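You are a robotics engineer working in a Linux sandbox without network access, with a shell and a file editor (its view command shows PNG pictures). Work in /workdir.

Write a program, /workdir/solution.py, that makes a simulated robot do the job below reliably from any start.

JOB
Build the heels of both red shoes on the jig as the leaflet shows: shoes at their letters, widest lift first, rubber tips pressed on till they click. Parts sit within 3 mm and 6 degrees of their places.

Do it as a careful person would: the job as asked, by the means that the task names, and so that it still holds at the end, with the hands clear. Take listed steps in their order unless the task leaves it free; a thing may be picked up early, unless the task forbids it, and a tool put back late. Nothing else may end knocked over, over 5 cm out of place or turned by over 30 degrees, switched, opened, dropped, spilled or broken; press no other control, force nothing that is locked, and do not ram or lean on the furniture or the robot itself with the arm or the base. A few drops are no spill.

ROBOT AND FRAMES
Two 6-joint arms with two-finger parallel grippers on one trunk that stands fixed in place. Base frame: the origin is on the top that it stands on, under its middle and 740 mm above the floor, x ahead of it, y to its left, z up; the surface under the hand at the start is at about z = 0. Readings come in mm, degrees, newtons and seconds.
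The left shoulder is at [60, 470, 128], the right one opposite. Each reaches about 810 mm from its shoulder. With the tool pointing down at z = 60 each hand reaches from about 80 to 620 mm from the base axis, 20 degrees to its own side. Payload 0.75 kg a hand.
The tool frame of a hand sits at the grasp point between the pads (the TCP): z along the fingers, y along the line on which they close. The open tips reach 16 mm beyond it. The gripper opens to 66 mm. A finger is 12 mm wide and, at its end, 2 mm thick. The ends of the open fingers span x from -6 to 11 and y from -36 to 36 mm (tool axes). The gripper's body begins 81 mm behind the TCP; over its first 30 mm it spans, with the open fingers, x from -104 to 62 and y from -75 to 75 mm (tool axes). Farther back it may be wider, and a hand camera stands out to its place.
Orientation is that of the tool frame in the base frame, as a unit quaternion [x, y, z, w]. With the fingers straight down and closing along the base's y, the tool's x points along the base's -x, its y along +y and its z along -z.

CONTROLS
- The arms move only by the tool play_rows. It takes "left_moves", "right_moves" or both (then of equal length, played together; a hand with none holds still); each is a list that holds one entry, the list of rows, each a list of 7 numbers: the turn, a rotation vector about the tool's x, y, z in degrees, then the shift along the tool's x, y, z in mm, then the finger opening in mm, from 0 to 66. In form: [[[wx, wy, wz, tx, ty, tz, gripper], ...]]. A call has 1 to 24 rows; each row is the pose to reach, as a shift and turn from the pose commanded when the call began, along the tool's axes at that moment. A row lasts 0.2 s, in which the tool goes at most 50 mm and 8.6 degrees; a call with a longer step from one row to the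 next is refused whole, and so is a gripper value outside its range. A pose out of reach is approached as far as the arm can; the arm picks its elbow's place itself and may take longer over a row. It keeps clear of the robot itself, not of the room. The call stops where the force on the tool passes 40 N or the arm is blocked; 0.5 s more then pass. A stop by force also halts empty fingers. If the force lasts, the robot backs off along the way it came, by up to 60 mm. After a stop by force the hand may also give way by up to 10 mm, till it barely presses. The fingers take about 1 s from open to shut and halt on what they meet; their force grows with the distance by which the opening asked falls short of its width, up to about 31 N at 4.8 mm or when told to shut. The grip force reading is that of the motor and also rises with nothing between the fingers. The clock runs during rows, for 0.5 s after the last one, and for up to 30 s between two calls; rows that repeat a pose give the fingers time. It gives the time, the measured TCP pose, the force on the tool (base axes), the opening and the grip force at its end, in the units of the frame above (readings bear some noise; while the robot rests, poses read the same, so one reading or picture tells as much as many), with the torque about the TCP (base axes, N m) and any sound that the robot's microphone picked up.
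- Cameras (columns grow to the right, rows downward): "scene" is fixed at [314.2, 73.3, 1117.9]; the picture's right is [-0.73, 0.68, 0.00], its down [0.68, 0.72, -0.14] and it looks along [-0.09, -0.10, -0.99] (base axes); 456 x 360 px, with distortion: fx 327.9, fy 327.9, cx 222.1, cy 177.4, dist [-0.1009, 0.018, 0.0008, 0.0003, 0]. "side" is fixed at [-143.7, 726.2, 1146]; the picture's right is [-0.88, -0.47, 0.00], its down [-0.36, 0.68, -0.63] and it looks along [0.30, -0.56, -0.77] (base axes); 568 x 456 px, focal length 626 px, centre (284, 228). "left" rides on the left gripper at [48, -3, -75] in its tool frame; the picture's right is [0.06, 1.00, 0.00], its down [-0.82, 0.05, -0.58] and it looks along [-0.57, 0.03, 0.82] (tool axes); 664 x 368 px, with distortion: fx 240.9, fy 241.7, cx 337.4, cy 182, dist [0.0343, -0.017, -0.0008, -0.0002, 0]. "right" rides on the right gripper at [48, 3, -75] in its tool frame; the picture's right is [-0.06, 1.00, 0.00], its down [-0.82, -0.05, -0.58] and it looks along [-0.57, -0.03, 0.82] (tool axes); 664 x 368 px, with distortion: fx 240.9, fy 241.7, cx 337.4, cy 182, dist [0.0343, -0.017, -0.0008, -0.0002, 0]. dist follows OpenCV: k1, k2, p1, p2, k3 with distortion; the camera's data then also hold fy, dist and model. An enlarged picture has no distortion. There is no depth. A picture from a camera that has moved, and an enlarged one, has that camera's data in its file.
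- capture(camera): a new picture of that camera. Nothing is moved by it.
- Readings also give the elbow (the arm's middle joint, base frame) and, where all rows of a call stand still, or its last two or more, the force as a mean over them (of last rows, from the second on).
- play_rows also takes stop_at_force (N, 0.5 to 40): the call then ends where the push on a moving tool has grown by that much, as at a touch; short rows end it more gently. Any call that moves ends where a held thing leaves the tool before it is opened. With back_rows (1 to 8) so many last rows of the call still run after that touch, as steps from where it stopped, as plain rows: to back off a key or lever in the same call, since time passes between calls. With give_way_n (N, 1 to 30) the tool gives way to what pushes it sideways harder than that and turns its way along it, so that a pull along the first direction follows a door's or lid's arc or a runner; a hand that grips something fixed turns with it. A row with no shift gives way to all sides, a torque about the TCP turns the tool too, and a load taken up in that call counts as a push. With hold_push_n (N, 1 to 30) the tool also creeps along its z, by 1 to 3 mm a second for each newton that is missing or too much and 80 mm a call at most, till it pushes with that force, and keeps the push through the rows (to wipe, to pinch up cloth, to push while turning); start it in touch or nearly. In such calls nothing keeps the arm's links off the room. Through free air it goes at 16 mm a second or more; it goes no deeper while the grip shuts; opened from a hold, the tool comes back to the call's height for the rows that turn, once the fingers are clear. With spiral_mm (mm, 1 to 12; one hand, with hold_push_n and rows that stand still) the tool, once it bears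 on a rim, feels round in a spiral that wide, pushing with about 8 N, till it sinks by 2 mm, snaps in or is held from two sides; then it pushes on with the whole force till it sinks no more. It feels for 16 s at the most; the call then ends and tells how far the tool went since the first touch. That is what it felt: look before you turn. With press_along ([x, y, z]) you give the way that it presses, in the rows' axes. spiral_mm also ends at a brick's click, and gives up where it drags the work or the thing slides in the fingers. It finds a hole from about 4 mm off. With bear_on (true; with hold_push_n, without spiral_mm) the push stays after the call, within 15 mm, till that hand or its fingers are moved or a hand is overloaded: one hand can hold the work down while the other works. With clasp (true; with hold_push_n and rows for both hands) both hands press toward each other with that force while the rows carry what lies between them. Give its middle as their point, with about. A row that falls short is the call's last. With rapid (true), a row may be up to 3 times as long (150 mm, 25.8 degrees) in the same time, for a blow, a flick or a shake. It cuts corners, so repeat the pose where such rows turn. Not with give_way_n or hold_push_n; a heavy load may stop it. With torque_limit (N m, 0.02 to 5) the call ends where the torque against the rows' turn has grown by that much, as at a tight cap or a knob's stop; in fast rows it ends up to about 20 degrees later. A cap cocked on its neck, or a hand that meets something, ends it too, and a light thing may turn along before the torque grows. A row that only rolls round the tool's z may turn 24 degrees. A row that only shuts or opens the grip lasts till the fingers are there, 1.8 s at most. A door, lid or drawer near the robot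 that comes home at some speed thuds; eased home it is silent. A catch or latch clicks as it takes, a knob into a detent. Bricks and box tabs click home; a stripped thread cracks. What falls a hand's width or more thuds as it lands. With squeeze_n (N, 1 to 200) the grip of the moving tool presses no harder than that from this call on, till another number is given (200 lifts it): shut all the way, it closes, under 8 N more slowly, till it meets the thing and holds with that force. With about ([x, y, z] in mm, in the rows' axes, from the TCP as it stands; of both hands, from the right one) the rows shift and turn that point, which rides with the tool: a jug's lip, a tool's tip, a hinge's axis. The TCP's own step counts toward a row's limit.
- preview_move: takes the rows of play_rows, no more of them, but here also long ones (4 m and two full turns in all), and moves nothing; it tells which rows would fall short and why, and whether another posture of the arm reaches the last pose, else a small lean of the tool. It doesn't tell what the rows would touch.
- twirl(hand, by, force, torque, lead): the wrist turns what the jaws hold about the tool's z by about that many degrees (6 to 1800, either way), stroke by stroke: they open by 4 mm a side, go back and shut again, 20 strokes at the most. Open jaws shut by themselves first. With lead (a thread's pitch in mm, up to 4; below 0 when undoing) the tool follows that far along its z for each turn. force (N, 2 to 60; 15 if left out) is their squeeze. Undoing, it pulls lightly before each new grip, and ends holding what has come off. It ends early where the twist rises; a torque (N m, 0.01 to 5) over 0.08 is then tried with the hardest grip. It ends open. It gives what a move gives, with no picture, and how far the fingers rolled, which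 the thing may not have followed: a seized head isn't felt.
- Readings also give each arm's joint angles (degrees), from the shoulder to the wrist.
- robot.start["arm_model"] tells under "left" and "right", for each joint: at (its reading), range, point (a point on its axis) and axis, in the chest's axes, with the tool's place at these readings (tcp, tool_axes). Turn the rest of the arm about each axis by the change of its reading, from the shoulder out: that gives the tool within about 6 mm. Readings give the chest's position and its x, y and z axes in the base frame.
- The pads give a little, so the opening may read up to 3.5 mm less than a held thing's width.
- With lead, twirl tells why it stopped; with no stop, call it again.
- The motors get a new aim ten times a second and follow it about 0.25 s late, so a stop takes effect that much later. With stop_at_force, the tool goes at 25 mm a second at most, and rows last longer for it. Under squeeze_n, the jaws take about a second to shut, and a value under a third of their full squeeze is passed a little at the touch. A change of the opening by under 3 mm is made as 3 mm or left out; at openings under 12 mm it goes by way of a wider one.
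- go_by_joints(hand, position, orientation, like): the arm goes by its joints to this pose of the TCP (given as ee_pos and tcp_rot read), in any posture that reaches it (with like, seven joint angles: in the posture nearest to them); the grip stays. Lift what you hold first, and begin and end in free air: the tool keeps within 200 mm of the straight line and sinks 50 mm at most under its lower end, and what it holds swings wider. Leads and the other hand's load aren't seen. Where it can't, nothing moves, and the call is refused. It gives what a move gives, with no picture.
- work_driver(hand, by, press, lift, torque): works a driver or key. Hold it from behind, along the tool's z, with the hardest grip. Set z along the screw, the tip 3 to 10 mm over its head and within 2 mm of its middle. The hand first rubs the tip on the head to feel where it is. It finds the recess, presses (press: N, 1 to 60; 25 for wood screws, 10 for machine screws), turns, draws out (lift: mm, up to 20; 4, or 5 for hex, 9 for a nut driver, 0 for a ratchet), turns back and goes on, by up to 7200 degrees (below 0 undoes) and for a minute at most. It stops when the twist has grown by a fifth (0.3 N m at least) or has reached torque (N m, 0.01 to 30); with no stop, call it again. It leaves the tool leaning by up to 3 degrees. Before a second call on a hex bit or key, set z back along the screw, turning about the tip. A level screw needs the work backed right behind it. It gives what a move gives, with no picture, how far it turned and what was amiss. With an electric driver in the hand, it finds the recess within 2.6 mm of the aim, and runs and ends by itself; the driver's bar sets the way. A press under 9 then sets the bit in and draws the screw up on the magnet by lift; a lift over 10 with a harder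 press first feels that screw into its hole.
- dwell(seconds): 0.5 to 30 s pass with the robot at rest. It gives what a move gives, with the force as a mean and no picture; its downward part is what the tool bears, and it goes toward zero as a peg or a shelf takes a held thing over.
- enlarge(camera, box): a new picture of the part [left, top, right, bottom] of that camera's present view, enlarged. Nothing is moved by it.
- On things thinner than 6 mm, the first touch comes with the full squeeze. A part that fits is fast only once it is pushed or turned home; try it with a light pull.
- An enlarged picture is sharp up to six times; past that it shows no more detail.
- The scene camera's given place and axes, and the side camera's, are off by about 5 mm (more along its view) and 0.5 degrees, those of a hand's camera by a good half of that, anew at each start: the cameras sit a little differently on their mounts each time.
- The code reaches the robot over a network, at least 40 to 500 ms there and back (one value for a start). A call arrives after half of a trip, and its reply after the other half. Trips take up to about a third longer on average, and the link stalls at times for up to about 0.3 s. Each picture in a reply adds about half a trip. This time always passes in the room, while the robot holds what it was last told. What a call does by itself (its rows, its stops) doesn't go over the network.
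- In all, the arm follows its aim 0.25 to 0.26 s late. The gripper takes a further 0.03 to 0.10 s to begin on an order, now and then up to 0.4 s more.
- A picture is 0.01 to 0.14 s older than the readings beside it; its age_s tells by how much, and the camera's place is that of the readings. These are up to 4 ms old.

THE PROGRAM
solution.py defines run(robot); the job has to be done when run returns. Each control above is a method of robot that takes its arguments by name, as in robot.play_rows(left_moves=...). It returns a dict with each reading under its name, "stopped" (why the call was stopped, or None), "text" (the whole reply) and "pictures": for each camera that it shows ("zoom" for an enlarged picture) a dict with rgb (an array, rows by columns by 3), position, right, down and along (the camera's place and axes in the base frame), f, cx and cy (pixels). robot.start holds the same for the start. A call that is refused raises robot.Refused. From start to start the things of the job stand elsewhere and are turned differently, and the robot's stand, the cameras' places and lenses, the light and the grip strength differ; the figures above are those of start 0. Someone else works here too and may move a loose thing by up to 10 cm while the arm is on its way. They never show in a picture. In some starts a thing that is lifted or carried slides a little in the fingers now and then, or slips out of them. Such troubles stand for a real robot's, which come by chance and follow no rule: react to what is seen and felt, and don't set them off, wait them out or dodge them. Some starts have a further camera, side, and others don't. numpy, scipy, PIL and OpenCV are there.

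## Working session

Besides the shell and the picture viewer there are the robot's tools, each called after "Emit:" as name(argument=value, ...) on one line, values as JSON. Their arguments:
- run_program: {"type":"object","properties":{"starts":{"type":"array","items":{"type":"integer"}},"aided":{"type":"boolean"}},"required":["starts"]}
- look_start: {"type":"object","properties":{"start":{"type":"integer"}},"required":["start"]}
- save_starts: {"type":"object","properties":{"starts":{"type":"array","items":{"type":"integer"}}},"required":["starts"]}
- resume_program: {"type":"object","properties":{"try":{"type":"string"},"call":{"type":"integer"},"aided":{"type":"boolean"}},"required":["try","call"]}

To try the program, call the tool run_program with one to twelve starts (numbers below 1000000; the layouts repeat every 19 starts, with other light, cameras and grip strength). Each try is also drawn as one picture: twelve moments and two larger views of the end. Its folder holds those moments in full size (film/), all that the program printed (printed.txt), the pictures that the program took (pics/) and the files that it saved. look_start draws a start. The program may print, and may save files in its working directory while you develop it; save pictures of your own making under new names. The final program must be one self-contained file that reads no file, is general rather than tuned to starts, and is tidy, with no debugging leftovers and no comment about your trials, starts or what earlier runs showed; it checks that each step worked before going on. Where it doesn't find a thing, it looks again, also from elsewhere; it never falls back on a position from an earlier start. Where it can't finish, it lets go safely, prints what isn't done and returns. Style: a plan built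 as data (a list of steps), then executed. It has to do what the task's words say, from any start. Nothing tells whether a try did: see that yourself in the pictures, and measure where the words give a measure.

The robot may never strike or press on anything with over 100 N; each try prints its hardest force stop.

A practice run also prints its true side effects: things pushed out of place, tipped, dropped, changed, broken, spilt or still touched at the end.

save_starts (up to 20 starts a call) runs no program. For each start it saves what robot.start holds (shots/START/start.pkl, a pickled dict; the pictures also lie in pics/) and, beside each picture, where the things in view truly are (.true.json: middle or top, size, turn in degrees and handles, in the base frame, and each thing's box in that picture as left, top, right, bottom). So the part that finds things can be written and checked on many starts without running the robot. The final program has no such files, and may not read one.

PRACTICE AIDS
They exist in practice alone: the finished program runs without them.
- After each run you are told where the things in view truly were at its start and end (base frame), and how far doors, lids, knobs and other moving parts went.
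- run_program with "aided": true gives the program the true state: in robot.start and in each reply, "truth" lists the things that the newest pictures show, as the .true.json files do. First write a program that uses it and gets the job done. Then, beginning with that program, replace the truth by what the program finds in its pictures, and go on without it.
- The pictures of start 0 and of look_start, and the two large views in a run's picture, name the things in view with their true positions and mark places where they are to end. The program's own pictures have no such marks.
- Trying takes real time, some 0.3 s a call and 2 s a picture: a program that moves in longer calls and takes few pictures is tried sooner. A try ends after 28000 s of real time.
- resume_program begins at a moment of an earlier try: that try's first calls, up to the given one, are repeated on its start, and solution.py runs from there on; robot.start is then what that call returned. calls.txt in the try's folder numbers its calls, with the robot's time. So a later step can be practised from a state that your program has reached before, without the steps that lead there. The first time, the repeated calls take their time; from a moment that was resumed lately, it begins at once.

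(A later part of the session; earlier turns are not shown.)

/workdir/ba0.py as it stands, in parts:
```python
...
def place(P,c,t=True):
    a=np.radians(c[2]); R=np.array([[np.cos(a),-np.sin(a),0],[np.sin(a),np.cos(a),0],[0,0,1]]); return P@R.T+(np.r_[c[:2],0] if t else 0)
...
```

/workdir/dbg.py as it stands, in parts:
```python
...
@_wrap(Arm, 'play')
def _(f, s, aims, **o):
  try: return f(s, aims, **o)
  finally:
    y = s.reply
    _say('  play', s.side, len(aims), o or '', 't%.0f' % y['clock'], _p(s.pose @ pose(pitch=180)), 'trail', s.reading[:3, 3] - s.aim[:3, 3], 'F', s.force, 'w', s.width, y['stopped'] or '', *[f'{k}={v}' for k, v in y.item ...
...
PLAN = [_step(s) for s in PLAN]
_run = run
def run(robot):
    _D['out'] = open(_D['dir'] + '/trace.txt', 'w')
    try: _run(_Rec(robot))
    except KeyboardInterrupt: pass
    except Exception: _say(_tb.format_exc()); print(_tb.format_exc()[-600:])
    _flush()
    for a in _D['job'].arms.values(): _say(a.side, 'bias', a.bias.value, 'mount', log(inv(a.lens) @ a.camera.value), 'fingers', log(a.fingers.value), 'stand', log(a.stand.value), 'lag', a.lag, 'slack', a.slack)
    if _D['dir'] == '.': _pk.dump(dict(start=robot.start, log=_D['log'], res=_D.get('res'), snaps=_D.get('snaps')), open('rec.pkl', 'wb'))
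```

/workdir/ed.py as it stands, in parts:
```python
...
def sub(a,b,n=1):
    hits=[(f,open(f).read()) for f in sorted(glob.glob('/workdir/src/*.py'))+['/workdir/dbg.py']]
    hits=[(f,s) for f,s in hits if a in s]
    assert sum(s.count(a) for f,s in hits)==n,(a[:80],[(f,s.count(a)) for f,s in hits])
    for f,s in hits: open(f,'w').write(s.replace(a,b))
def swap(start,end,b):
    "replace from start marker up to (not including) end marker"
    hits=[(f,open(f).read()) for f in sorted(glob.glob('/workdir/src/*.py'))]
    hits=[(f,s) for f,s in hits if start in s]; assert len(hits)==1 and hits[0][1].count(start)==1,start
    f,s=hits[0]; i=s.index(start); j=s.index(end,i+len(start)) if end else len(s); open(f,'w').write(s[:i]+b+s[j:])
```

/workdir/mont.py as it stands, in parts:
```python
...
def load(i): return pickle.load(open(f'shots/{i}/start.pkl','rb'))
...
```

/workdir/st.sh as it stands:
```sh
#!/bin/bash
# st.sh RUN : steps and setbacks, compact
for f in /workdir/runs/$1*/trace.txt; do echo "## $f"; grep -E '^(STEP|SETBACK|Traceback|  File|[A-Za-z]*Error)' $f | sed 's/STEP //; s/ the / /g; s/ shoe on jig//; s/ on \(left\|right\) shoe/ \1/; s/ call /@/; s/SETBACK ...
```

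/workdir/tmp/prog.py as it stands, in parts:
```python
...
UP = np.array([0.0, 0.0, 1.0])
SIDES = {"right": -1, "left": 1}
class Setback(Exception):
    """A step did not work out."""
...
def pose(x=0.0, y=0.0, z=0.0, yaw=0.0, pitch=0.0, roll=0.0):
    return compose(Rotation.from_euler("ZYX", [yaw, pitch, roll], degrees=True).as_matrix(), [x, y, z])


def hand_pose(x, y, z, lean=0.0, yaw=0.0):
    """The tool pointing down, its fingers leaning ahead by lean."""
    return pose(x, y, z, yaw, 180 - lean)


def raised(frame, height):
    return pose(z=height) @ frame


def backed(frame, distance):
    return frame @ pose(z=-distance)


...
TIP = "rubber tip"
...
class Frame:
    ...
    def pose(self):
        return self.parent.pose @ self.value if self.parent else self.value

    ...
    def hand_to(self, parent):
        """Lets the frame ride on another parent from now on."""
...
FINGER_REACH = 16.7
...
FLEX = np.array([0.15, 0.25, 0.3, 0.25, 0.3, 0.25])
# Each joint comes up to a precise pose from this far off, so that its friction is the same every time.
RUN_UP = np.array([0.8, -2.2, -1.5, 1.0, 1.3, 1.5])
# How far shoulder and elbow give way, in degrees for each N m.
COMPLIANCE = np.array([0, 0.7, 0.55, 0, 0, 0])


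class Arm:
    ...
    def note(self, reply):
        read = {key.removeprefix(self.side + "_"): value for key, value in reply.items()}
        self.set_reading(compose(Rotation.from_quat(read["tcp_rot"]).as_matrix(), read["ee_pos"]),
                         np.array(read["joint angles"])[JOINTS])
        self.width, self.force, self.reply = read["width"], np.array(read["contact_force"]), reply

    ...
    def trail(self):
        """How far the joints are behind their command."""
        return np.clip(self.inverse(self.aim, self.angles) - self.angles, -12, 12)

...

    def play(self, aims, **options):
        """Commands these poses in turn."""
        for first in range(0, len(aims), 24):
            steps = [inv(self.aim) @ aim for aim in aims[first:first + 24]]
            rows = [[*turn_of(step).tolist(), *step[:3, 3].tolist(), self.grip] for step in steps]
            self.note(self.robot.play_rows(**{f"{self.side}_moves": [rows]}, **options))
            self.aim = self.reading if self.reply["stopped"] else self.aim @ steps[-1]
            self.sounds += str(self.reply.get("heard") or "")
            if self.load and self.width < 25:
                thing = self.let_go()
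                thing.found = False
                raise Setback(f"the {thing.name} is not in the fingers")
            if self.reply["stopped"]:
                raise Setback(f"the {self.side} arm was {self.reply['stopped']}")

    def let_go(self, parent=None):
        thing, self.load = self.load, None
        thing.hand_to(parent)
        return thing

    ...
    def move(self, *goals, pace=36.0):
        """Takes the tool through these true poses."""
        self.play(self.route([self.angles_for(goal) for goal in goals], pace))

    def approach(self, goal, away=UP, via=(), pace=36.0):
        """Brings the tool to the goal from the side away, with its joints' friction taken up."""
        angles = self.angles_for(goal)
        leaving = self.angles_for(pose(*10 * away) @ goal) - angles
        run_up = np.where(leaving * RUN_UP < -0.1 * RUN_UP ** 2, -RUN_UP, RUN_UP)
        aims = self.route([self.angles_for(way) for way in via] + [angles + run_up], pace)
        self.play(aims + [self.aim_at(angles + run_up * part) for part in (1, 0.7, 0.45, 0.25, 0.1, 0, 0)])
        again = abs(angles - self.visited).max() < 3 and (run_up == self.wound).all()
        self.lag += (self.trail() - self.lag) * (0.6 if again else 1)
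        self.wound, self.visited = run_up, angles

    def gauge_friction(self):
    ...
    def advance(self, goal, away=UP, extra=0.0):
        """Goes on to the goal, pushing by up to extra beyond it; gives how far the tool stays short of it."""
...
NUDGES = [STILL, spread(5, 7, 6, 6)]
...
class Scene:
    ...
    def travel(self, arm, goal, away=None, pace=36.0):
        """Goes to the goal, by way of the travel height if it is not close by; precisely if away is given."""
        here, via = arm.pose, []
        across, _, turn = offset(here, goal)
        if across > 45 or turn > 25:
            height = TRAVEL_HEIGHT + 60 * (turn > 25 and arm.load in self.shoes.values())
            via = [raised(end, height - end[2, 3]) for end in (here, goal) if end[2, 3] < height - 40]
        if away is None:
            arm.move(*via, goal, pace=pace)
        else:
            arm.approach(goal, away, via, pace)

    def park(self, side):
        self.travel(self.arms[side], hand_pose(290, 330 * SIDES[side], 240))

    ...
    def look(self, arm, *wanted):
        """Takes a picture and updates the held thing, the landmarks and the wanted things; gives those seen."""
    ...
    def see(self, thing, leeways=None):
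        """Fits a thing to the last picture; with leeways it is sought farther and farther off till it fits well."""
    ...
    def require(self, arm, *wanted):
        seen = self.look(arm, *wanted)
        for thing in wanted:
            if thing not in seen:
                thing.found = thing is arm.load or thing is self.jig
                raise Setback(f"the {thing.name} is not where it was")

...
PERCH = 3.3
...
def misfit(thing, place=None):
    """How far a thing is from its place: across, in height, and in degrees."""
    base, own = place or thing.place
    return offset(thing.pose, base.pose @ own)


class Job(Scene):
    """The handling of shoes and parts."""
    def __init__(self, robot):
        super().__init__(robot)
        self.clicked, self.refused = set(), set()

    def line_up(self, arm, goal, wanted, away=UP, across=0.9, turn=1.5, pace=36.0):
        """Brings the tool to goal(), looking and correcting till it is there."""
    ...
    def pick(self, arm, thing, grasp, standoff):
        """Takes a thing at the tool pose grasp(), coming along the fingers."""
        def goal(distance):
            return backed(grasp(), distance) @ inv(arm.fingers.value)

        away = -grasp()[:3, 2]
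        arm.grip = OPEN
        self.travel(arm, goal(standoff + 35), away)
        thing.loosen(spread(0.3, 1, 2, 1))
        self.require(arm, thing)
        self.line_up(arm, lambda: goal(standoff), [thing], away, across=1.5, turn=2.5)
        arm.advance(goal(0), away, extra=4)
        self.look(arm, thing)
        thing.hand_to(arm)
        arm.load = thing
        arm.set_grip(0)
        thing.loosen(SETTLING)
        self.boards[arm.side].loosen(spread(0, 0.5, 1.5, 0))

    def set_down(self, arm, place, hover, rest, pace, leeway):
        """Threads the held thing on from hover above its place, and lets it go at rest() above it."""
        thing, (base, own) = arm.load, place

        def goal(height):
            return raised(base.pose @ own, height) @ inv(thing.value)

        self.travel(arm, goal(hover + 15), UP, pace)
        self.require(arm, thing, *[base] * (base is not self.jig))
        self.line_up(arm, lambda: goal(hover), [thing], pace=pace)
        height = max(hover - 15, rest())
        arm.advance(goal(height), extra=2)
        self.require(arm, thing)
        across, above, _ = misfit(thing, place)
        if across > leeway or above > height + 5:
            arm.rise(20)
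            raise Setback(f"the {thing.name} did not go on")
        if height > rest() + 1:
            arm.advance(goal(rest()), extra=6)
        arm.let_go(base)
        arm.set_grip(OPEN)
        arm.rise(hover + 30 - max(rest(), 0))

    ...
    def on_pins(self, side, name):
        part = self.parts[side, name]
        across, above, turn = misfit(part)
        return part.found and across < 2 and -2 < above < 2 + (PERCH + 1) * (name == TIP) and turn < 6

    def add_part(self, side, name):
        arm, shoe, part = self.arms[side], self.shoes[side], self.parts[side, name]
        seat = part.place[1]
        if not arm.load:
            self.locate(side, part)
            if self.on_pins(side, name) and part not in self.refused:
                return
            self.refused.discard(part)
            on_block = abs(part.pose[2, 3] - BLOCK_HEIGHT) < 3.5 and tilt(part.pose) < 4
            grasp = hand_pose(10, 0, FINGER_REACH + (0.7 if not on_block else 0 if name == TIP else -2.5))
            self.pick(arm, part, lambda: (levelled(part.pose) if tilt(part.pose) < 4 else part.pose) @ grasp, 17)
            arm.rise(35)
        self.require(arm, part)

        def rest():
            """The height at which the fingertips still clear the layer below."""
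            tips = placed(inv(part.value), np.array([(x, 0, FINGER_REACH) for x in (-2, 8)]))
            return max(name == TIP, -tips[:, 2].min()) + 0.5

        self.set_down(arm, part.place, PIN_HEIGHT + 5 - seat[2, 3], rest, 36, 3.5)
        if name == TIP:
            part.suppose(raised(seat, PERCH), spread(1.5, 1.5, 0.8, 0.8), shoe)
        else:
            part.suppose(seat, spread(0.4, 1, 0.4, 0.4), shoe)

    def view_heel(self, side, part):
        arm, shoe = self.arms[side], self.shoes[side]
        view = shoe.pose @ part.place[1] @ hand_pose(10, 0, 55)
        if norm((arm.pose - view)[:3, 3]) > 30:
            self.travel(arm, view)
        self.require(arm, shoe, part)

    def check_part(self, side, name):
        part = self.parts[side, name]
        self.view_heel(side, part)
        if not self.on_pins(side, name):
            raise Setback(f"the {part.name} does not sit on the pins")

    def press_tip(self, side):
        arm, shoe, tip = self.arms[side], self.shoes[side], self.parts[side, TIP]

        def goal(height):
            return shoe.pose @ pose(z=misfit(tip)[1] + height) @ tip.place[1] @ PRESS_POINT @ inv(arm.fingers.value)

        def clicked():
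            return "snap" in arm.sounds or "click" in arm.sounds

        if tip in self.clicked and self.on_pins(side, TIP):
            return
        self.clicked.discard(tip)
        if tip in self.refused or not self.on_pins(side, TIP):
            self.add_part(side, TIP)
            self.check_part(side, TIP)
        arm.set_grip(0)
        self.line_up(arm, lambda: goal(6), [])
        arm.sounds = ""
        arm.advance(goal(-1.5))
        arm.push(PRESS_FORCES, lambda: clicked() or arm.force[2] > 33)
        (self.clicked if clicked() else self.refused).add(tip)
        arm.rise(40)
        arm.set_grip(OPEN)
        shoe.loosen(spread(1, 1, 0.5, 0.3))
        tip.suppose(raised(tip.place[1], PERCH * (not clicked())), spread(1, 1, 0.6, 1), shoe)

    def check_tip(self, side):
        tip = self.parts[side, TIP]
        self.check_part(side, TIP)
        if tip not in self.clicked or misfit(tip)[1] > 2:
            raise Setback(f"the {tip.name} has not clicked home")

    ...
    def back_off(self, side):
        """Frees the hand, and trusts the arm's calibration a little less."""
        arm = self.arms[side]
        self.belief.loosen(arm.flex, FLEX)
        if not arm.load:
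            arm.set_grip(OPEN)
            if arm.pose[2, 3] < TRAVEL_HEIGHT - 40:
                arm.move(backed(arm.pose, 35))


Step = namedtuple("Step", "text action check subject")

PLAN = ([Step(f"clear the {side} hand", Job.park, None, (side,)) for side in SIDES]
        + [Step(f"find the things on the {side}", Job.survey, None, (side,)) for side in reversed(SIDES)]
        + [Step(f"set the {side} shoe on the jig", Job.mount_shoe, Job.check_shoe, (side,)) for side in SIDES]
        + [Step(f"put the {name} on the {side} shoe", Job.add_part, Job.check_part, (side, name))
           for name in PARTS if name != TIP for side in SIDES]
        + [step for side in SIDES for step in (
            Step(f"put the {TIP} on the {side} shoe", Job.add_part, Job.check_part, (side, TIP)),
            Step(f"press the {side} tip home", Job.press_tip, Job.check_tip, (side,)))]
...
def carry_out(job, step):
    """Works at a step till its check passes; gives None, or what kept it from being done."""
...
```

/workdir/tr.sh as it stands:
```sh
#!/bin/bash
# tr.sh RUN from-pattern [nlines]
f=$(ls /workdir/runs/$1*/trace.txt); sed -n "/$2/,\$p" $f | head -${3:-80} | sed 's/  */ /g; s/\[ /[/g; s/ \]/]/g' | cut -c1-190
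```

```bash
cd /workdir && cat ed.py mk.py && cat > e1.py <<'E'
from ed import *
sub('''        run_up = np.where(leaving * RUN_UP < -0.1 * RUN_UP ** 2, -RUN_UP, RUN_UP)
''','''        run_up = np.where(EITHER_WAY & (leaving * RUN_UP < -0.1 * RUN_UP ** 2), -RUN_UP, RUN_UP)
        self.lag += (np.sign(self.wound) - np.sign(run_up)) * self.slack / 2
        self.wound, again = run_up, abs(angles - self.visited).max() < 3 and (run_up == self.wound).all()
''')
sub('''        again = abs(angles - self.visited).max() < 3 and (run_up == self.wound).all()
        self.lag += (self.trail() - self.lag) * (0.6 if again else 1)
        self.wound, self.visited = run_up, angles
''','''        self.lag += (self.trail() - self.lag) * (0.6 if again else 1)
        self.visited = angles
''')
sub('''# Each joint comes up to a precise pose from this far off, so that its friction is the same every time.
RUN_UP = np.array([0.8, -2.2, -1.5, 1.0, 1.3, 1.5])
''','''# Each joint comes up to a precise pose from this far off, so that its friction is the same every time.
# The shoulder always comes from above; the others come the way that they will go on.
RUN_UP = np.array([0.8, -2.2, -1.5, 1.0, 1.3, 1.5])
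EITHER_WAY = np.array([True, False, True, True, True, True])
''')
sub('''            self.note(self.robot.play_rows(**{f"{self.side}_moves": [rows]}, **options))
''','''            try:
                self.note(self.robot.play_rows(**{f"{self.side}_moves": [rows]}))
            except self.robot.Refused as refusal:
                raise Setback(f"a move of the {self.side} arm was refused: {refusal}") from None
''')
sub('def play(self, aims, **options):','def play(self, aims):')
sub('if end[2, 3] < height - 40]','if end[2, 3] < height - 5]')
sub('''        return part.found and across < 2 and -2 < above < 2 + (PERCH + 1) * (name == TIP) and turn < 6
''','''        return part.found and across < 2.5 and -4 < above < 6 + PERCH * (name == TIP) and turn < 10
''')
sub('''            grasp = hand_pose(10, 0, FINGER_REACH + (0.7 if not on_block else 0 if name == TIP else -2.5))
''','''            clear = (0 if name == TIP else -2.5) if on_block else 0.7 if part.pose[2, 3] < 60 else 2.5
            grasp = hand_pose(10, 0, FINGER_REACH + clear)
''')
swap('    def view_heel(','    def press_tip(','''    def check_part(self, side, name):
        """Looks at the heel from above and, if that leaves doubt, from the side."""
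        arm, shoe, part = self.arms[side], self.shoes[side], self.parts[side, name]
        for aside in (0, 45):
            view = shoe.pose @ part.place[1] @ hand_pose(10, aside * SIDES[side], 55)
            if norm((arm.pose - view)[:3, 3]) > 30:
                self.travel(arm, view)
            self.require(arm, shoe)
            if self.see(part, NUDGES) and self.on_pins(side, name):
                return
        part.found = self.see(part, NUDGES)
        raise Setback(f"the {part.name} does not sit on the pins")

''')
sub('''        if tip not in self.clicked or misfit(tip)[1] > 2:
''','''        if tip not in self.clicked:
''')
sub('''        self.look(arm, thing)
        thing.hand_to(arm)
        arm.load = thing
''','''        self.look(arm, thing)
        thing.hand_to(arm)
        arm.load, self.sources[arm.side] = thing, arm.pose
''')
sub('''        self.clicked, self.refused = set(), set()
''','''        self.clicked, self.refused, self.sources = set(), set(), {}
''')
sub('''                arm.move(backed(arm.pose, 35))
''','''                arm.move(backed(arm.pose, 35))

    def give_up(self, side):
        """Puts what the hand holds back where it was taken, and clears the hand."""
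        arm = self.arms[side]
        if arm.load:
            self.travel(arm, raised(self.sources[side], 40), UP, 20)
            arm.advance(self.sources[side])
            arm.let_go()
        self.back_off(side)
        self.park(side)
''')
swap('def run(robot):',None,'''def run(robot):
    job = Job(robot)
    for number, step in enumerate(PLAN):
        trouble = carry_out(job, step)
        if trouble:
            print("Stopped:", trouble)
            print("Not done:", "; ".join(later.text for later in PLAN[number:] if later.check))
            for side in SIDES:
                carry_out(job, Step("let go", Job.give_up, None, (side,)))
            return
    print("Both heels are built.")
''')
E
python e1.py && sed -i 's/def _(f, s, aims, \*\*o):/def _(f, s, aims):/; s/try: return f(s, aims, \*\*o)/try: return f(s, aims)/; s/len(aims), o or .., /len(aims), /' dbg.py && python mk.py dev && python -c "import solution"
```

```text
import glob
def sub(a,b,n=1):
    hits=[(f,open(f).read()) for f in sorted(glob.glob('/workdir/src/*.py'))+['/workdir/dbg.py']]
    hits=[(f,s) for f,s in hits if a in s]
    assert sum(s.count(a) for f,s in hits)==n,(a[:80],[(f,s.count(a)) for f,s in hits])
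    for f,s in hits: open(f,'w').write(s.replace(a,b))
def swap(start,end,b):
    "replace from start marker up to (not including) end marker"
    hits=[(f,open(f).read()) for f in sorted(glob.glob('/workdir/src/*.py'))]
    hits=[(f,s) for f,s in hits if start in s]; assert len(hits)==1 and hits[0][1].count(start)==1,start
    f,s=hits[0]; i=s.index(start); j=s.index(end,i+len(start)) if end else len(s); open(f,'w').write(s[:i]+b+s[j:])
import glob,sys
s=''.join(open(f).read() for f in sorted(glob.glob('/workdir/src/*.py'))).rstrip('\n')+'\n'
open('/workdir/main.py','w').write(s)
if len(sys.argv)>1 and sys.argv[1]=='final': open('/workdir/solution.py','w').write(s)
elif len(sys.argv)>1: open('/workdir/solution.py','w').write(s+'\n\n'+open('/workdir/dbg.py').read()+'\n'+' '.join(sys.argv[2:])+'\n')
```

```bash
cd /workdir && cat > e1.py <<'E'
from ed import *
sub('''            if self.see(part, NUDGES) and self.on_pins(side, name):
                return
        part.found = self.see(part, NUDGES)
''','''            part.found = self.see(part, NUDGES)
            if self.on_pins(side, name):
                return
''')
sub('''        self.travel(arm, goal(hover + 15), UP, pace)
        self.require(arm, thing, *[base] * (base is not self.jig))
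        self.line_up(arm, lambda: goal(hover), [thing], pace=pace)
''','''        wanted = [thing, base] if base in self.shoes.values() else [thing]
        self.travel(arm, goal(hover + 15), UP, pace)
        self.require(arm, *wanted)
        self.line_up(arm, lambda: goal(hover), wanted, pace=pace)
''')
E
python e1.py && python mk.py dev && python -c "import solution"
```

```text
(no output)
```

Emit:
run_program(starts=[7,9,10,11,12,13,14,15], aided=true)

```text
start 7: the program ran to its end; ended at 611 s after 324 calls; force stops 0; side effects: none; picture: runs/018_start7/film.png
truly, at the start (base frame, mm): heeling jig middle [330.0, 75.0, 59.0], turned -90.0 degrees; left red shoe middle [347.0, 247.0, 73.0], turned 1.0 degrees; brown heel lift middle [344.0, 347.0, 20.0], turned 1.0 degrees; cream heel lift middle [259.0, 346.0, 20.0], turned 1.0 degrees; orange heel lift middle [429.0, 348.0, 20.0], turned 1.0 degrees; grey heel lift middle [344.0, 429.0, 20.0], turned 1.0 degrees; right red shoe middle [340.0, -109.0, 73.0], turned 1.0 degrees; brown heel lift middle [425.0, -290.0, 20.0], turned 1.0 degrees; cream heel lift middle [340.0, -291.0, 20.0], turned 1.0 degrees; orange heel lift middle [255.0, -210.0, 20.0], turned 1.0 degrees; grey heel lift middle [340.0, -209.0, 20.0], turned 1.0 degrees; rubber heel tip middle [429.0, 430.0, 20.0], turned 1.0 degrees; rubber heel tip middle [256.0, -292.0, 20.0], turned 1.0 degrees; right heel parts board middle [341.0, -197.0, 51.0], turned -89.0 degrees; leaflet middle [594.0, 86.0, 133.0], turned -90.0 degrees; left heel parts board middle [346.0, 335.0, 51.0], turned -89.0 degrees
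truly, at the end (base frame, mm): heeling jig middle [330.0, 75.0, 59.0], turned -90.0 degrees; left red shoe middle [330.0, 128.0, 89.0], turned 0.0 degrees; brown heel lift middle [244.0, 127.0, 115.0], turned 0.0 degrees; cream heel lift middle [245.0, 128.0, 122.0], turned 0.0 degrees; orange heel lift middle [244.0, 128.0, 129.0], turned 0.0 degrees; grey heel lift middle [245.0, 127.0, 136.0], turned 0.0 degrees; right red shoe middle [330.0, 22.0, 89.0], turned 0.0 degrees; brown heel lift middle [245.0, 23.0, 115.0], turned 0.0 degrees; cream heel lift middle [245.0, 23.0, 122.0], turned 0.0 degrees; orange heel lift middle [245.0, 23.0, 129.0], turned 0.0 degrees; grey heel lift middle [245.0, 23.0, 136.0], turned -1.0 degrees; rubber heel tip middle [245.0, 127.0, 144.0], turned 0.0 degrees; rubber heel tip middle [245.0, 23.0, 144.0], turned 0.0 degrees; left heel parts board middle [346.0, 335.0, 51.0], turned -89.0 degrees; right heel parts board middle [341.0, -196.0, 51.0], turned -89.0 degrees; duster middle [264.0, 605.0, 19.0], its own corners [[333.0, 650.0, 1.0], [312.0, 576.0, 18.0], [174.0, 554.0, 1.0], [177.0, 636.0, 11.0]], 24% lying open
Both heels are built.

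start 9: the program ran to its end; ended at 625 s after 340 calls; force stops 0; side effects: none; picture: runs/018_start9/film.png
truly, at the start (base frame, mm): heeling jig middle [330.0, 25.0, 59.0], turned -90.0 degrees; left red shoe middle [336.0, 227.0, 73.0], turned -4.0 degrees; brown heel lift middle [341.0, 326.0, 20.0], turned -4.0 degrees; cream heel lift middle [256.0, 331.0, 20.0], turned -4.0 degrees; orange heel lift middle [426.0, 321.0, 20.0], turned -4.0 degrees; grey heel lift middle [346.0, 408.0, 20.0], turned -4.0 degrees; right red shoe middle [337.0, -161.0, 73.0], turned 0.0 degrees; brown heel lift middle [421.0, -342.0, 20.0], turned 0.0 degrees; cream heel lift middle [336.0, -343.0, 20.0], turned 0.0 degrees; orange heel lift middle [251.0, -261.0, 20.0], turned 0.0 degrees; grey heel lift middle [336.0, -261.0, 20.0], turned 0.0 degrees; rubber heel tip middle [431.0, 402.0, 20.0], turned -4.0 degrees; rubber heel tip middle [252.0, -343.0, 20.0], turned 0.0 degrees; right heel parts board middle [338.0, -249.0, 51.0], turned -90.0 degrees; leaflet middle [614.0, -22.0, 133.0], turned -89.0 degrees; left heel parts board middle [342.0, 314.0, 51.0], turned -94.0 degrees
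truly, at the end (base frame, mm): heeling jig middle [330.0, 25.0, 59.0], turned -90.0 degrees; left red shoe middle [330.0, 78.0, 89.0], turned 0.0 degrees; brown heel lift middle [245.0, 78.0, 115.0], turned 0.0 degrees; cream heel lift middle [245.0, 78.0, 122.0], turned 0.0 degrees; orange heel lift middle [245.0, 78.0, 129.0], turned 0.0 degrees; grey heel lift middle [245.0, 78.0, 136.0], turned 0.0 degrees; right red shoe middle [330.0, -28.0, 89.0], turned 0.0 degrees; brown heel lift middle [245.0, -27.0, 115.0], turned 0.0 degrees; cream heel lift middle [245.0, -26.0, 122.0], turned 0.0 degrees; orange heel lift middle [245.0, -26.0, 129.0], turned 0.0 degrees; grey heel lift middle [245.0, -26.0, 136.0], turned 0.0 degrees; rubber heel tip middle [245.0, 77.0, 144.0], turned 0.0 degrees; rubber heel tip middle [245.0, -27.0, 144.0], turned 1.0 degrees; left heel parts board middle [342.0, 313.0, 51.0], turned -93.0 degrees; right heel parts board middle [338.0, -248.0, 51.0], turned -90.0 degrees; duster middle [264.0, 555.0, 19.0], its own corners [[333.0, 600.0, 1.0], [312.0, 526.0, 18.0], [174.0, 504.0, 1.0], [177.0, 586.0, 11.0]], 24% lying open
Both heels are built.

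start 10: the program ran to its end; ended at 627 s after 335 calls; force stops 0; side effects: none; picture: runs/018_start10/film.png
truly, at the start (base frame, mm): heeling jig middle [330.0, -25.0, 59.0], turned -90.0 degrees; left red shoe middle [347.0, 159.0, 73.0], turned -1.0 degrees; brown heel lift middle [347.0, 258.0, 20.0], turned -1.0 degrees; cream heel lift middle [262.0, 260.0, 20.0], turned -1.0 degrees; orange heel lift middle [432.0, 256.0, 20.0], turned -1.0 degrees; grey heel lift middle [349.0, 340.0, 20.0], turned -1.0 degrees; right red shoe middle [344.0, -206.0, 73.0], turned 3.0 degrees; brown heel lift middle [437.0, -383.0, 20.0], turned 3.0 degrees; cream heel lift middle [352.0, -387.0, 20.0], turned 3.0 degrees; orange heel lift middle [263.0, -310.0, 20.0], turned 3.0 degrees; grey heel lift middle [348.0, -305.0, 20.0], turned 3.0 degrees; rubber heel tip middle [434.0, 338.0, 20.0], turned -1.0 degrees; rubber heel tip middle [267.0, -392.0, 20.0], turned 3.0 degrees; right heel parts board middle [349.0, -293.0, 51.0], turned -87.0 degrees; left heel parts board middle [349.0, 246.0, 51.0], turned -91.0 degrees; leaflet middle [616.0, 50.0, 133.0], turned -86.0 degrees
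truly, at the end (base frame, mm): heeling jig middle [330.0, -25.0, 59.0], turned -90.0 degrees; left red shoe middle [330.0, 28.0, 89.0], turned 0.0 degrees; brown heel lift middle [245.0, 27.0, 115.0], turned 0.0 degrees; cream heel lift middle [245.0, 27.0, 122.0], turned 0.0 degrees; orange heel lift middle [245.0, 27.0, 129.0], turned 0.0 degrees; grey heel lift middle [245.0, 27.0, 136.0], turned 0.0 degrees; right red shoe middle [331.0, -78.0, 89.0], turned 0.0 degrees; brown heel lift middle [245.0, -77.0, 115.0], turned 0.0 degrees; cream heel lift middle [245.0, -77.0, 122.0], turned 0.0 degrees; orange heel lift middle [245.0, -77.0, 129.0], turned 0.0 degrees; grey heel lift middle [245.0, -77.0, 136.0], turned 0.0 degrees; rubber heel tip middle [245.0, 27.0, 144.0], turned 0.0 degrees; rubber heel tip middle [245.0, -77.0, 144.0], turned 1.0 degrees; right heel parts board middle [349.0, -293.0, 51.0], turned -87.0 degrees; left heel parts board middle [349.0, 246.0, 51.0], turned -91.0 degrees; duster middle [264.0, 505.0, 19.0], its own corners [[333.0, 550.0, 1.0], [312.0, 476.0, 18.0], [174.0, 454.0, 1.0], [177.0, 536.0, 11.0]], 24% lying open
Both heels are built.

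start 11: the program ran to its end; ended at 449 s after 243 calls; force stops 0; side effects: none; picture: runs/018_start11/film.png
truly, at the start (base frame, mm): heeling jig middle [330.0, 75.0, 59.0], turned -90.0 degrees; left red shoe middle [329.0, 279.0, 73.0], turned -5.0 degrees; brown heel lift middle [336.0, 378.0, 20.0], turned -5.0 degrees; cream heel lift middle [252.0, 386.0, 20.0], turned -5.0 degrees; orange heel lift middle [421.0, 370.0, 20.0], turned -5.0 degrees; grey heel lift middle [344.0, 460.0, 20.0], turned -5.0 degrees; right red shoe middle [340.0, -105.0, 73.0], turned 6.0 degrees; brown heel lift middle [441.0, -277.0, 20.0], turned 6.0 degrees; cream heel lift middle [356.0, -286.0, 20.0], turned 6.0 degrees; orange heel lift middle [264.0, -212.0, 20.0], turned 6.0 degrees; grey heel lift middle [348.0, -204.0, 20.0], turned 6.0 degrees; rubber heel tip middle [428.0, 452.0, 20.0], turned -5.0 degrees; rubber heel tip middle [272.0, -294.0, 20.0], turned 6.0 degrees; right heel parts board middle [349.0, -192.0, 51.0], turned -84.0 degrees; leaflet middle [624.0, 59.0, 133.0], turned -96.0 degrees; left heel parts board middle [337.0, 366.0, 51.0], turned -95.0 degrees
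truly, at the end (base frame, mm): heeling jig middle [330.0, 75.0, 59.0], turned -90.0 degrees; left red shoe middle [330.0, 128.0, 89.0], turned 0.0 degrees; brown heel lift middle [245.0, 126.0, 115.0], turned 0.0 degrees; cream heel lift middle [244.0, 127.0, 122.0], turned 0.0 degrees; orange heel lift middle [421.0, 370.0, 20.0], turned -5.0 degrees; grey heel lift middle [344.0, 459.0, 20.0], turned -5.0 degrees; right red shoe middle [328.0, 37.0, 91.0], turned 11.0 degrees; brown heel lift middle [243.0, 20.0, 115.0], turned 11.0 degrees; cream heel lift middle [243.0, 20.0, 122.0], turned 11.0 degrees; orange heel lift middle [224.0, 14.0, 136.0], turned 17.0 degrees; grey heel lift middle [348.0, -204.0, 20.0], turned 6.0 degrees; rubber heel tip middle [428.0, 452.0, 20.0], turned -5.0 degrees; rubber heel tip middle [272.0, -294.0, 20.0], turned 6.0 degrees; left heel parts board middle [337.0, 366.0, 51.0], turned -95.0 degrees; right heel parts board middle [349.0, -192.0, 51.0], turned -84.0 degrees; duster middle [264.0, 605.0, 19.0], its own corners [[333.0, 650.0, 1.0], [312.0, 576.0, 18.0], [174.0, 554.0, 1.0], [177.0, 636.0, 11.0]], 24% lying open
Stopped: the right orange lift is not where it was
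Not done: put the orange lift on the right shoe; put the orange lift on the left shoe; put the grey lift on the right shoe; put the grey lift on the left shoe; put the rubber tip on the right shoe; press the right tip home; put the rubber tip on the left shoe; press the left tip home

start 12: the program ran to its end; ended at 706 s after 343 calls; force stops 0; side effects: none; picture: runs/018_start12/film.png
truly, at the start (base frame, mm): heeling jig middle [330.0, 75.0, 59.0], turned -90.0 degrees; left red shoe middle [338.0, 262.0, 73.0], turned 2.0 degrees; brown heel lift middle [334.0, 361.0, 20.0], turned 2.0 degrees; cream heel lift middle [249.0, 359.0, 20.0], turned 2.0 degrees; orange heel lift middle [419.0, 363.0, 20.0], turned 2.0 degrees; grey heel lift middle [332.0, 443.0, 20.0], turned 2.0 degrees; right red shoe middle [336.0, -97.0, 73.0], turned 0.0 degrees; brown heel lift middle [418.0, -279.0, 20.0], turned 0.0 degrees; cream heel lift middle [334.0, -278.0, 20.0], turned 0.0 degrees; orange heel lift middle [249.0, -196.0, 20.0], turned 0.0 degrees; grey heel lift middle [334.0, -196.0, 20.0], turned 0.0 degrees; rubber heel tip middle [417.0, 445.0, 20.0], turned 2.0 degrees; rubber heel tip middle [249.0, -278.0, 20.0], turned 0.0 degrees; right heel parts board middle [335.0, -184.0, 51.0], turned -90.0 degrees; left heel parts board middle [336.0, 349.0, 51.0], turned -88.0 degrees; leaflet middle [632.0, 36.0, 133.0], turned -92.0 degrees
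truly, at the end (base frame, mm): heeling jig middle [330.0, 75.0, 59.0], turned -90.0 degrees; left red shoe middle [330.0, 128.0, 89.0], turned 0.0 degrees; brown heel lift middle [245.0, 126.0, 115.0], turned 0.0 degrees; cream heel lift middle [245.0, 126.0, 122.0], turned 0.0 degrees; orange heel lift middle [245.0, 127.0, 129.0], turned 0.0 degrees; grey heel lift middle [245.0, 127.0, 136.0], turned 0.0 degrees; right red shoe middle [330.0, 22.0, 89.0], turned 0.0 degrees; brown heel lift middle [245.0, 23.0, 115.0], turned 0.0 degrees; cream heel lift middle [245.0, 23.0, 122.0], turned 0.0 degrees; orange heel lift middle [245.0, 23.0, 129.0], turned 0.0 degrees; grey heel lift middle [245.0, 23.0, 136.0], turned 0.0 degrees; rubber heel tip middle [245.0, 127.0, 144.0], turned 0.0 degrees; rubber heel tip middle [245.0, 23.0, 144.0], turned 1.0 degrees; left heel parts board middle [336.0, 349.0, 51.0], turned -88.0 degrees; right heel parts board middle [336.0, -185.0, 51.0], turned -90.0 degrees; duster middle [264.0, 605.0, 19.0], its own corners [[333.0, 650.0, 1.0], [312.0, 576.0, 18.0], [174.0, 554.0, 1.0], [177.0, 636.0, 11.0]], 24% lying open
Both heels are built.

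start 13: the program ran to its end; ended at 683 s after 328 calls; force stops 0; side effects: none; picture: runs/018_start13/film.png
truly, at the start (base frame, mm): heeling jig middle [330.0, 25.0, 59.0], turned -90.0 degrees; left red shoe middle [345.0, 231.0, 73.0], turned -6.0 degrees; brown heel lift middle [353.0, 330.0, 20.0], turned -6.0 degrees; cream heel lift middle [268.0, 339.0, 20.0], turned -6.0 degrees; orange heel lift middle [438.0, 322.0, 20.0], turned -6.0 degrees; grey heel lift middle [361.0, 412.0, 20.0], turned -6.0 degrees; right red shoe middle [339.0, -160.0, 73.0], turned 1.0 degrees; brown heel lift middle [424.0, -340.0, 20.0], turned 1.0 degrees; cream heel lift middle [340.0, -341.0, 20.0], turned 1.0 degrees; orange heel lift middle [254.0, -260.0, 20.0], turned 1.0 degrees; grey heel lift middle [339.0, -259.0, 20.0], turned 1.0 degrees; rubber heel tip middle [446.0, 404.0, 20.0], turned -6.0 degrees; rubber heel tip middle [255.0, -342.0, 20.0], turned 1.0 degrees; right heel parts board middle [340.0, -247.0, 51.0], turned -89.0 degrees; left heel parts board middle [353.0, 318.0, 51.0], turned -96.0 degrees; leaflet middle [618.0, 93.0, 133.0], turned -90.0 degrees
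truly, at the end (base frame, mm): heeling jig middle [330.0, 25.0, 59.0], turned -90.0 degrees; left red shoe middle [330.0, 78.0, 89.0], turned 0.0 degrees; brown heel lift middle [245.0, 77.0, 115.0], turned 1.0 degrees; cream heel lift middle [245.0, 77.0, 122.0], turned 0.0 degrees; orange heel lift middle [245.0, 77.0, 129.0], turned 0.0 degrees; grey heel lift middle [245.0, 77.0, 136.0], turned 0.0 degrees; right red shoe middle [330.0, -28.0, 89.0], turned 0.0 degrees; brown heel lift middle [245.0, -27.0, 115.0], turned 0.0 degrees; cream heel lift middle [245.0, -27.0, 122.0], turned 0.0 degrees; orange heel lift middle [245.0, -27.0, 129.0], turned 0.0 degrees; grey heel lift middle [245.0, -27.0, 136.0], turned 0.0 degrees; rubber heel tip middle [245.0, 77.0, 144.0], turned 0.0 degrees; rubber heel tip middle [245.0, -27.0, 144.0], turned 1.0 degrees; left heel parts board middle [353.0, 318.0, 51.0], turned -95.0 degrees; right heel parts board middle [340.0, -247.0, 51.0], turned -89.0 degrees; duster middle [264.0, 555.0, 19.0], its own corners [[333.0, 600.0, 1.0], [312.0, 526.0, 18.0], [174.0, 504.0, 1.0], [177.0, 586.0, 11.0]], 24% lying open
Both heels are built.

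start 14: the program ran to its end; ended at 582 s after 317 calls; force stops 0; side effects: none; picture: runs/018_start14/film.png
truly, at the start (base frame, mm): heeling jig middle [330.0, 75.0, 59.0], turned -90.0 degrees; left red shoe middle [344.0, 260.0, 73.0], turned 1.0 degrees; brown heel lift middle [340.0, 359.0, 20.0], turned 1.0 degrees; cream heel lift middle [255.0, 357.0, 20.0], turned 1.0 degrees; orange heel lift middle [425.0, 361.0, 20.0], turned 1.0 degrees; grey heel lift middle [338.0, 441.0, 20.0], turned 1.0 degrees; right red shoe middle [343.0, -92.0, 73.0], turned 0.0 degrees; brown heel lift middle [425.0, -274.0, 20.0], turned 0.0 degrees; cream heel lift middle [340.0, -274.0, 20.0], turned 0.0 degrees; orange heel lift middle [256.0, -191.0, 20.0], turned 0.0 degrees; grey heel lift middle [341.0, -192.0, 20.0], turned 0.0 degrees; rubber heel tip middle [424.0, 443.0, 20.0], turned 1.0 degrees; rubber heel tip middle [255.0, -273.0, 20.0], turned 0.0 degrees; right heel parts board middle [342.0, -180.0, 51.0], turned -90.0 degrees; left heel parts board middle [342.0, 347.0, 51.0], turned -89.0 degrees; leaflet middle [610.0, 168.0, 133.0], turned -97.0 degrees
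truly, at the end (base frame, mm): heeling jig middle [330.0, 75.0, 59.0], turned -90.0 degrees; left red shoe middle [330.0, 128.0, 89.0], turned 0.0 degrees; brown heel lift middle [245.0, 127.0, 115.0], turned 0.0 degrees; cream heel lift middle [255.0, 356.0, 20.0], turned 1.0 degrees; orange heel lift middle [425.0, 361.0, 20.0], turned 2.0 degrees; grey heel lift middle [338.0, 441.0, 20.0], turned 1.0 degrees; right red shoe middle [305.0, 0.0, 76.0], turned 2.0 degrees; brown heel lift middle [216.0, 9.0, 86.0], turned 2.0 degrees; cream heel lift middle [245.0, 127.0, 122.0], turned 0.0 degrees; orange heel lift middle [121.0, 136.0, 4.0], turned 168.0 degrees; grey heel lift middle [341.0, -192.0, 20.0], turned 0.0 degrees; rubber heel tip middle [423.0, 443.0, 20.0], turned 2.0 degrees; rubber heel tip middle [255.0, -273.0, 20.0], turned 0.0 degrees; left heel parts board middle [342.0, 347.0, 51.0], turned -89.0 degrees; right heel parts board middle [342.0, -180.0, 51.0], turned -90.0 degrees; duster middle [264.0, 605.0, 19.0], its own corners [[333.0, 650.0, 1.0], [312.0, 576.0, 18.0], [174.0, 554.0, 1.0], [177.0, 636.0, 11.0]], 24% lying open
Stopped: the right shoe is not where it was
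Not done: put the orange lift on the right shoe; put the orange lift on the left shoe; put the grey lift on the right shoe; put the grey lift on the left shoe; put the rubber tip on the right shoe; press the right tip home; put the rubber tip on the left shoe; press the left tip home

start 15: the program ran to its end; ended at 675 s after 342 calls; force stops 0; side effects: none; picture: runs/018_start15/film.png
truly, at the start (base frame, mm): heeling jig middle [330.0, 25.0, 59.0], turned -90.0 degrees; left red shoe middle [344.0, 232.0, 73.0], turned -5.0 degrees; brown heel lift middle [350.0, 331.0, 20.0], turned -5.0 degrees; cream heel lift middle [266.0, 338.0, 20.0], turned -5.0 degrees; orange heel lift middle [435.0, 324.0, 20.0], turned -5.0 degrees; grey heel lift middle [358.0, 413.0, 20.0], turned -5.0 degrees; right red shoe middle [339.0, -164.0, 73.0], turned 0.0 degrees; brown heel lift middle [422.0, -346.0, 20.0], turned 0.0 degrees; cream heel lift middle [337.0, -346.0, 20.0], turned 0.0 degrees; orange heel lift middle [252.0, -264.0, 20.0], turned 0.0 degrees; grey heel lift middle [337.0, -264.0, 20.0], turned 0.0 degrees; rubber heel tip middle [442.0, 406.0, 20.0], turned -5.0 degrees; rubber heel tip middle [252.0, -346.0, 20.0], turned 0.0 degrees; right heel parts board middle [339.0, -252.0, 51.0], turned -90.0 degrees; left heel parts board middle [351.0, 319.0, 51.0], turned -95.0 degrees; leaflet middle [625.0, -32.0, 133.0], turned -90.0 degrees
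truly, at the end (base frame, mm): heeling jig middle [330.0, 25.0, 59.0], turned -90.0 degrees; left red shoe middle [330.0, 78.0, 89.0], turned 0.0 degrees; brown heel lift middle [245.0, 77.0, 115.0], turned 1.0 degrees; cream heel lift middle [245.0, 77.0, 122.0], turned 1.0 degrees; orange heel lift middle [245.0, 76.0, 129.0], turned 1.0 degrees; grey heel lift middle [245.0, 77.0, 136.0], turned 1.0 degrees; right red shoe middle [330.0, -28.0, 89.0], turned 0.0 degrees; brown heel lift middle [245.0, -27.0, 115.0], turned 0.0 degrees; cream heel lift middle [245.0, -27.0, 122.0], turned 0.0 degrees; orange heel lift middle [245.0, -27.0, 129.0], turned 0.0 degrees; grey heel lift middle [245.0, -27.0, 136.0], turned 1.0 degrees; rubber heel tip middle [245.0, 77.0, 144.0], turned -1.0 degrees; rubber heel tip middle [245.0, -27.0, 144.0], turned 1.0 degrees; left heel parts board middle [351.0, 319.0, 51.0], turned -95.0 degrees; right heel parts board middle [339.0, -252.0, 51.0], turned -90.0 degrees; duster middle [264.0, 555.0, 19.0], its own corners [[333.0, 600.0, 1.0], [312.0, 526.0, 18.0], [174.0, 504.0, 1.0], [177.0, 586.0, 11.0]], 24% lying open
Both heels are built.
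```

```bash
cd /workdir; ./st.sh 018 | cut -c1-900 | sed 's/clear right hand@1;clear left hand@2;find things on left@3;find things on right@1.;//'; ./tr.sh 018_start14 'STEP put the cream lift on the right' 44 | cut -c1-170 | tail -32
```

```text
## /workdir/runs/018_start10/trace.txt
set right@23;set left@49;brown lift right@76;brown lift left@101;cream lift right@122;cream lift left@149;orange lift right@170;orange lift left@200;grey lift right@226;grey lift left@252;rubber tip right@273;press right tip home@292;rubber tip left@302;press left tip home@323;clear right hand@333;clear left hand@334;
## /workdir/runs/018_start11/trace.txt
set right@23;set left@55;brown lift right@86;brown lift left@112;cream lift right@137;cream lift left@164;orange lift right@188;!! right orange lift did not go on@210;orange lift right@210;!! right arm was stopped in row 10 (right hand): arm was blocked; commanded pose is now measured one@220;orange lift right@220;!! right arm was stopped in row 7 (right hand): arm was blocked; commanded pose is now measured one@222;orange lift right@222;!! right arm was stopped in row 5 (right hand): arm was blocked; commanded pose is now measured one@224;orange lift right@224;!! right orange lift is not where it was@225;orange lift right@225;!! right orange lift is not where it was@226;!! right orange lift is not in fingers@227;!! right arm was stopped in row 1 (right hand): arm was blocked; commanded pose is now measure
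## /workdir/runs/018_start12/trace.txt
set right@23;set left@52;brown lift right@78;!! right brown lift did not go on@98;brown lift right@98;brown lift left@113;cream lift right@135;cream lift left@157;orange lift right@180;orange lift left@201;grey lift right@225;grey lift left@249;rubber tip right@269;press right tip home@291;rubber tip left@305;press left tip home@331;clear right hand@341;clear left hand@342;
## /workdir/runs/018_start13/trace.txt
set right@23;set left@47;brown lift right@72;brown lift left@99;cream lift right@123;cream lift left@144;orange lift right@167;orange lift left@190;grey lift right@214;grey lift left@235;rubber tip right@260;press right tip home@280;rubber tip left@290;press left tip home@312;clear right hand@326;clear left hand@327;
## /workdir/runs/018_start14/trace.txt
set right@23;!! right shoe did not go on@42;set right@42;!! right shoe did not go on@53;set right@53;!! right shoe did not go on@64;set right@64;set left@81;brown lift right@112;brown lift left@136;cream lift right@161;cream lift left@184;orange lift right@219;!! right orange lift does not sit on pins@242;orange lift right@243;!! right orange lift does not sit on pins@264;orange lift right@265;!! right orange lift does not sit on pins@288;orange lift right@289;!! right shoe is not where it was@304;orange lift right@304;!! right shoe is not where it was@307;orange lift right@307;!! right shoe is not where it was@310;
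## /workdir/runs/018_start15/trace.txt
set right@23;set left@49;brown lift right@78;brown lift left@102;cream lift right@129;cream lift left@150;orange lift right@175;orange lift left@200;grey lift right@221;grey lift left@246;rubber tip right@269;press right tip home@290;rubber tip left@302;press left tip home@330;clear right hand@340;clear left hand@341;
## /workdir/runs/018_start7/trace.txt
set right@23;set left@50;brown lift right@77;brown lift left@101;cream lift right@122;cream lift left@143;orange lift right@167;orange lift left@188;grey lift right@212;grey lift left@233;rubber tip right@253;press right tip home@276;rubber tip left@286;press left tip home@308;clear right hand@322;clear left hand@323;
## /workdir/runs/018_start9/trace.txt
set right@23;set left@57;brown lift right@82;brown lift left@105;cream lift right@133;cream lift left@158;orange lift right@179;orange lift left@208;grey lift right@231;grey lift left@251;rubber tip right@271;press right tip home@292;rubber tip left@302;press left tip home@326;clear right hand@338;clear left hand@339;
 play right 8 t317 [351.9 -272.9 63.] ypr[0.2 0.4 0.] trail [-3.8 -0.2 -7.2] F [-0.4 1.2 -3.9] w 49.9 
PIC 64 right call 170 tool [351.7 -272.7 63.3] ypr[0.1 0.4 0.] cpu 48
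 + right cream lift n65 sup0.85 sur1 col0.49 in hand [-10.3 0.2 -13.3] ypr[-0.4 -0.4 -0.1] sd [0.5 0.4 0.3 0.6 0.6 0.6]
 play right 27 t326 [256.1 25. 174.8] ypr[0.5 -0.1 -1.4] trail [-3.2 0.7 1.9] F [-2.6 -5.3 -0.6] w 49.9 
PIC 65 right call 173 tool [256.1 25.3 175.1] ypr[0.4 -0.1 -1.4] cpu 50
 + right cream lift n65 sup0.83 sur1 col0.56 in hand [-10.4 0.2 -13.1] ypr[-0.2 -0.2 -0.1] sd [0.4 0.4 0.3 0.6 0.6 0.5]
 + right shoe n85 sup0.99 sur3 col0.52 in jig [-83.6 -52.1 112.1] ypr[0.1 -0. -0.2] sd [0.1 0.1 0. 0.1 0.1 0.1]
 play right 10 t330 [257.4 27.7 165.] ypr[0.2 0. 0.5] trail [-2.2 1.4 4.] F [0.1 2.5 2.4] w 49.9 
PIC 66 right call 175 tool [257.8 28.1 164.9] ypr[0. 0. 0.6] cpu 51
 + right cream lift n65 sup0.86 sur0 col0.59 in hand [-10.3 0.2 -13.] ypr[-0.2 -0.1 -0.1] sd [0.3 0.4 0.3 0.6 0.6 0.5]
 + right shoe n87 sup0.99 sur3 col0.53 in jig [-83.6 -52.1 112.1] ypr[0.1 -0. -0.2] sd [0.1 0.1 0. 0.1 0.1 0.1]
 play right 10 t333 [256.6 26.8 162.] ypr[0.4 -0. -0.3] trail [-2. 1.2 3.] F [-1.9 -3.9 -0.3] w 49.9 
PIC 67 right call 177 tool [256.7 27.1 162.4] ypr[0.3 0. -0.3] cpu 52
 + right cream lift n65 sup0.85 sur0 col0.57 in hand [-10.3 0.2 -13.] ypr[-0.2 -0.1 -0.1] sd [0.3 0.4 0.3 0.6 0.6 0.5]
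 + right shoe n89 sup0.99 sur2 col0.53 in jig [-83.6 -52.1 112.1] ypr[0.1 -0. -0.2] sd [0.1 0.1 0. 0.1 0.1 0.1]
 play right 6 t335 [256.6 27.3 145.7] ypr[0.4 0.2 -0.6] trail [-1.9 1.6 1.1] F [0.4 4. 2.2] w 49.9 
 == advance -2.3 miss [0.2 0.2 -2.3]
PIC 68 right call 179 tool [256.2 27.7 145.8] ypr[0.3 0.2 -0.6] cpu 52
 + right cream lift n55 sup0.82 sur0 col0.59 WIDE5 in hand [-10.3 0.2 -13.3] ypr[-0.2 -1.2 -0.2] sd [0.5 0.7 0.4 0.6 0.6 0.6]
 play right 6 t338 [257. 28. 135.7] ypr[0.3 1.2 -0.1] trail [-1.7 2.4 2.4] F [1. 6. 6.5] w 49.9 
 == advance -0.9 miss [0.4 1. -0.9]
 play right 1 t340 [258.3 27.4 134.3] ypr[0.2 1.4 -0.] trail [-0.4 1.8 1.] F [1. 3.2 2.] w 66.0 
 play right 10 t342 [259.4 26.4 197.2] ypr[0.5 1.4 0.3] trail [-1.5 -0.6 0.8] F [-3.8 -9.5 -3.5] w 66.0 
PIC 69 right call 183 tool [259.4 27.2 197.3] ypr[0.4 1.3 0.4] cpu 53
 + right shoe n117 sup0.88 sur3 col0.51 in jig [-83.6 -52.1 112.2] ypr[0. -0. -0.2] sd [0.1 0. 0. 0.1 0.1 0.1]
 + right cream lift n60 sup0.93 sur2 col0.66 in right shoe [0.3 -0. 7.4] ypr[-0. -0.1 -0.] sd [0.4 0.4 0.3 0.2 0.2 0.3]
 play right 13 t346 [290.8 -328.7 237.1] ypr[0. 0.7 1.] trail [0.8 1.9 -0.8] F [3.4 2.7 1.5] w 66.0 
STEP put the cream lift on the left shoe call 184
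 play left 5 t348 [377.3 332. 224.1] ypr[-0.1 1.2 -0.2] trail [-3.5 0.6 -1.5] F [-3.4 2. -2.6] w 66.0 
PIC 70 left call 186 tool [377. 331.7 224.2] ypr[-0.2 1.2 -0.2] cpu 54
 - left shoe n46 sup0.17 sur1 col0.17
 - left cream lift n80 sup0.41 sur0 col0.35
```

```bash
cd /workdir && cat > tp.py <<'E'
"tp.py RUN : true jumps of things between pictures"
import sys,glob,pickle,numpy as np
for d in sorted(glob.glob(f'/workdir/runs/{sys.argv[1]}*')):
    R=pickle.load(open(d+'/rec.pkl','rb')); print('##',d[14:])
    known={}; n=-1
    for i,(k,kw,r) in enumerate([('start',{},R['start'])]+R['log']):
        n+=k=='capture'
        if k=='play_rows': continue
        for t in r.get('truth') or []:
            if 'centre' not in t: continue
            c=np.array(t['centre']); L=known.setdefault(t['name'],[]); 
            two='lift' in t['name'] or 'tip' in t['name']
            if L and min(np.linalg.norm(c-x) for x in L)<4: continue
            if len(L)<1+two and i==0: L.append(c); continue
            hands=[np.array(r.get(s+'_ee_pos',(0,0,999))) for s in ('left','right')]
            if k=='capture': hands=[np.array(r['pictures'][kw['camera']]['position'])-[-48,0,75]]
            L.append(c)
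            if min(np.linalg.norm(c-h) for h in hands)>(60 if two else 75): print('  pic',n,'call',i,t['name'],c,'yaw',t['yaw'],'tilt',t['tilt'])
E
python tp.py 018 | head -70; grep -n 'hunt' runs/018*/trace.txt | cut -d: -f1 | uniq -c
```

```text
## 018_start10
     10 runs/018_start10/trace.txt
     10 runs/018_start11/trace.txt
     11 runs/018_start12/trace.txt
     10 runs/018_start13/trace.txt
     14 runs/018_start14/trace.txt
     11 runs/018_start15/trace.txt
     10 runs/018_start7/trace.txt
     10 runs/018_start9/trace.txtTraceback (most recent call last):
  File "/workdir/tp.py", line 18, in <module>
    if min(np.linalg.norm(c-h) for h in hands)>(60 if two else 75): print('  pic',n,'call',i,t['name'],c,'yaw',t['yaw'],'tilt',t['tilt'])
                                                                                                               ~^^^^^^^
KeyError: 'yaw'
```

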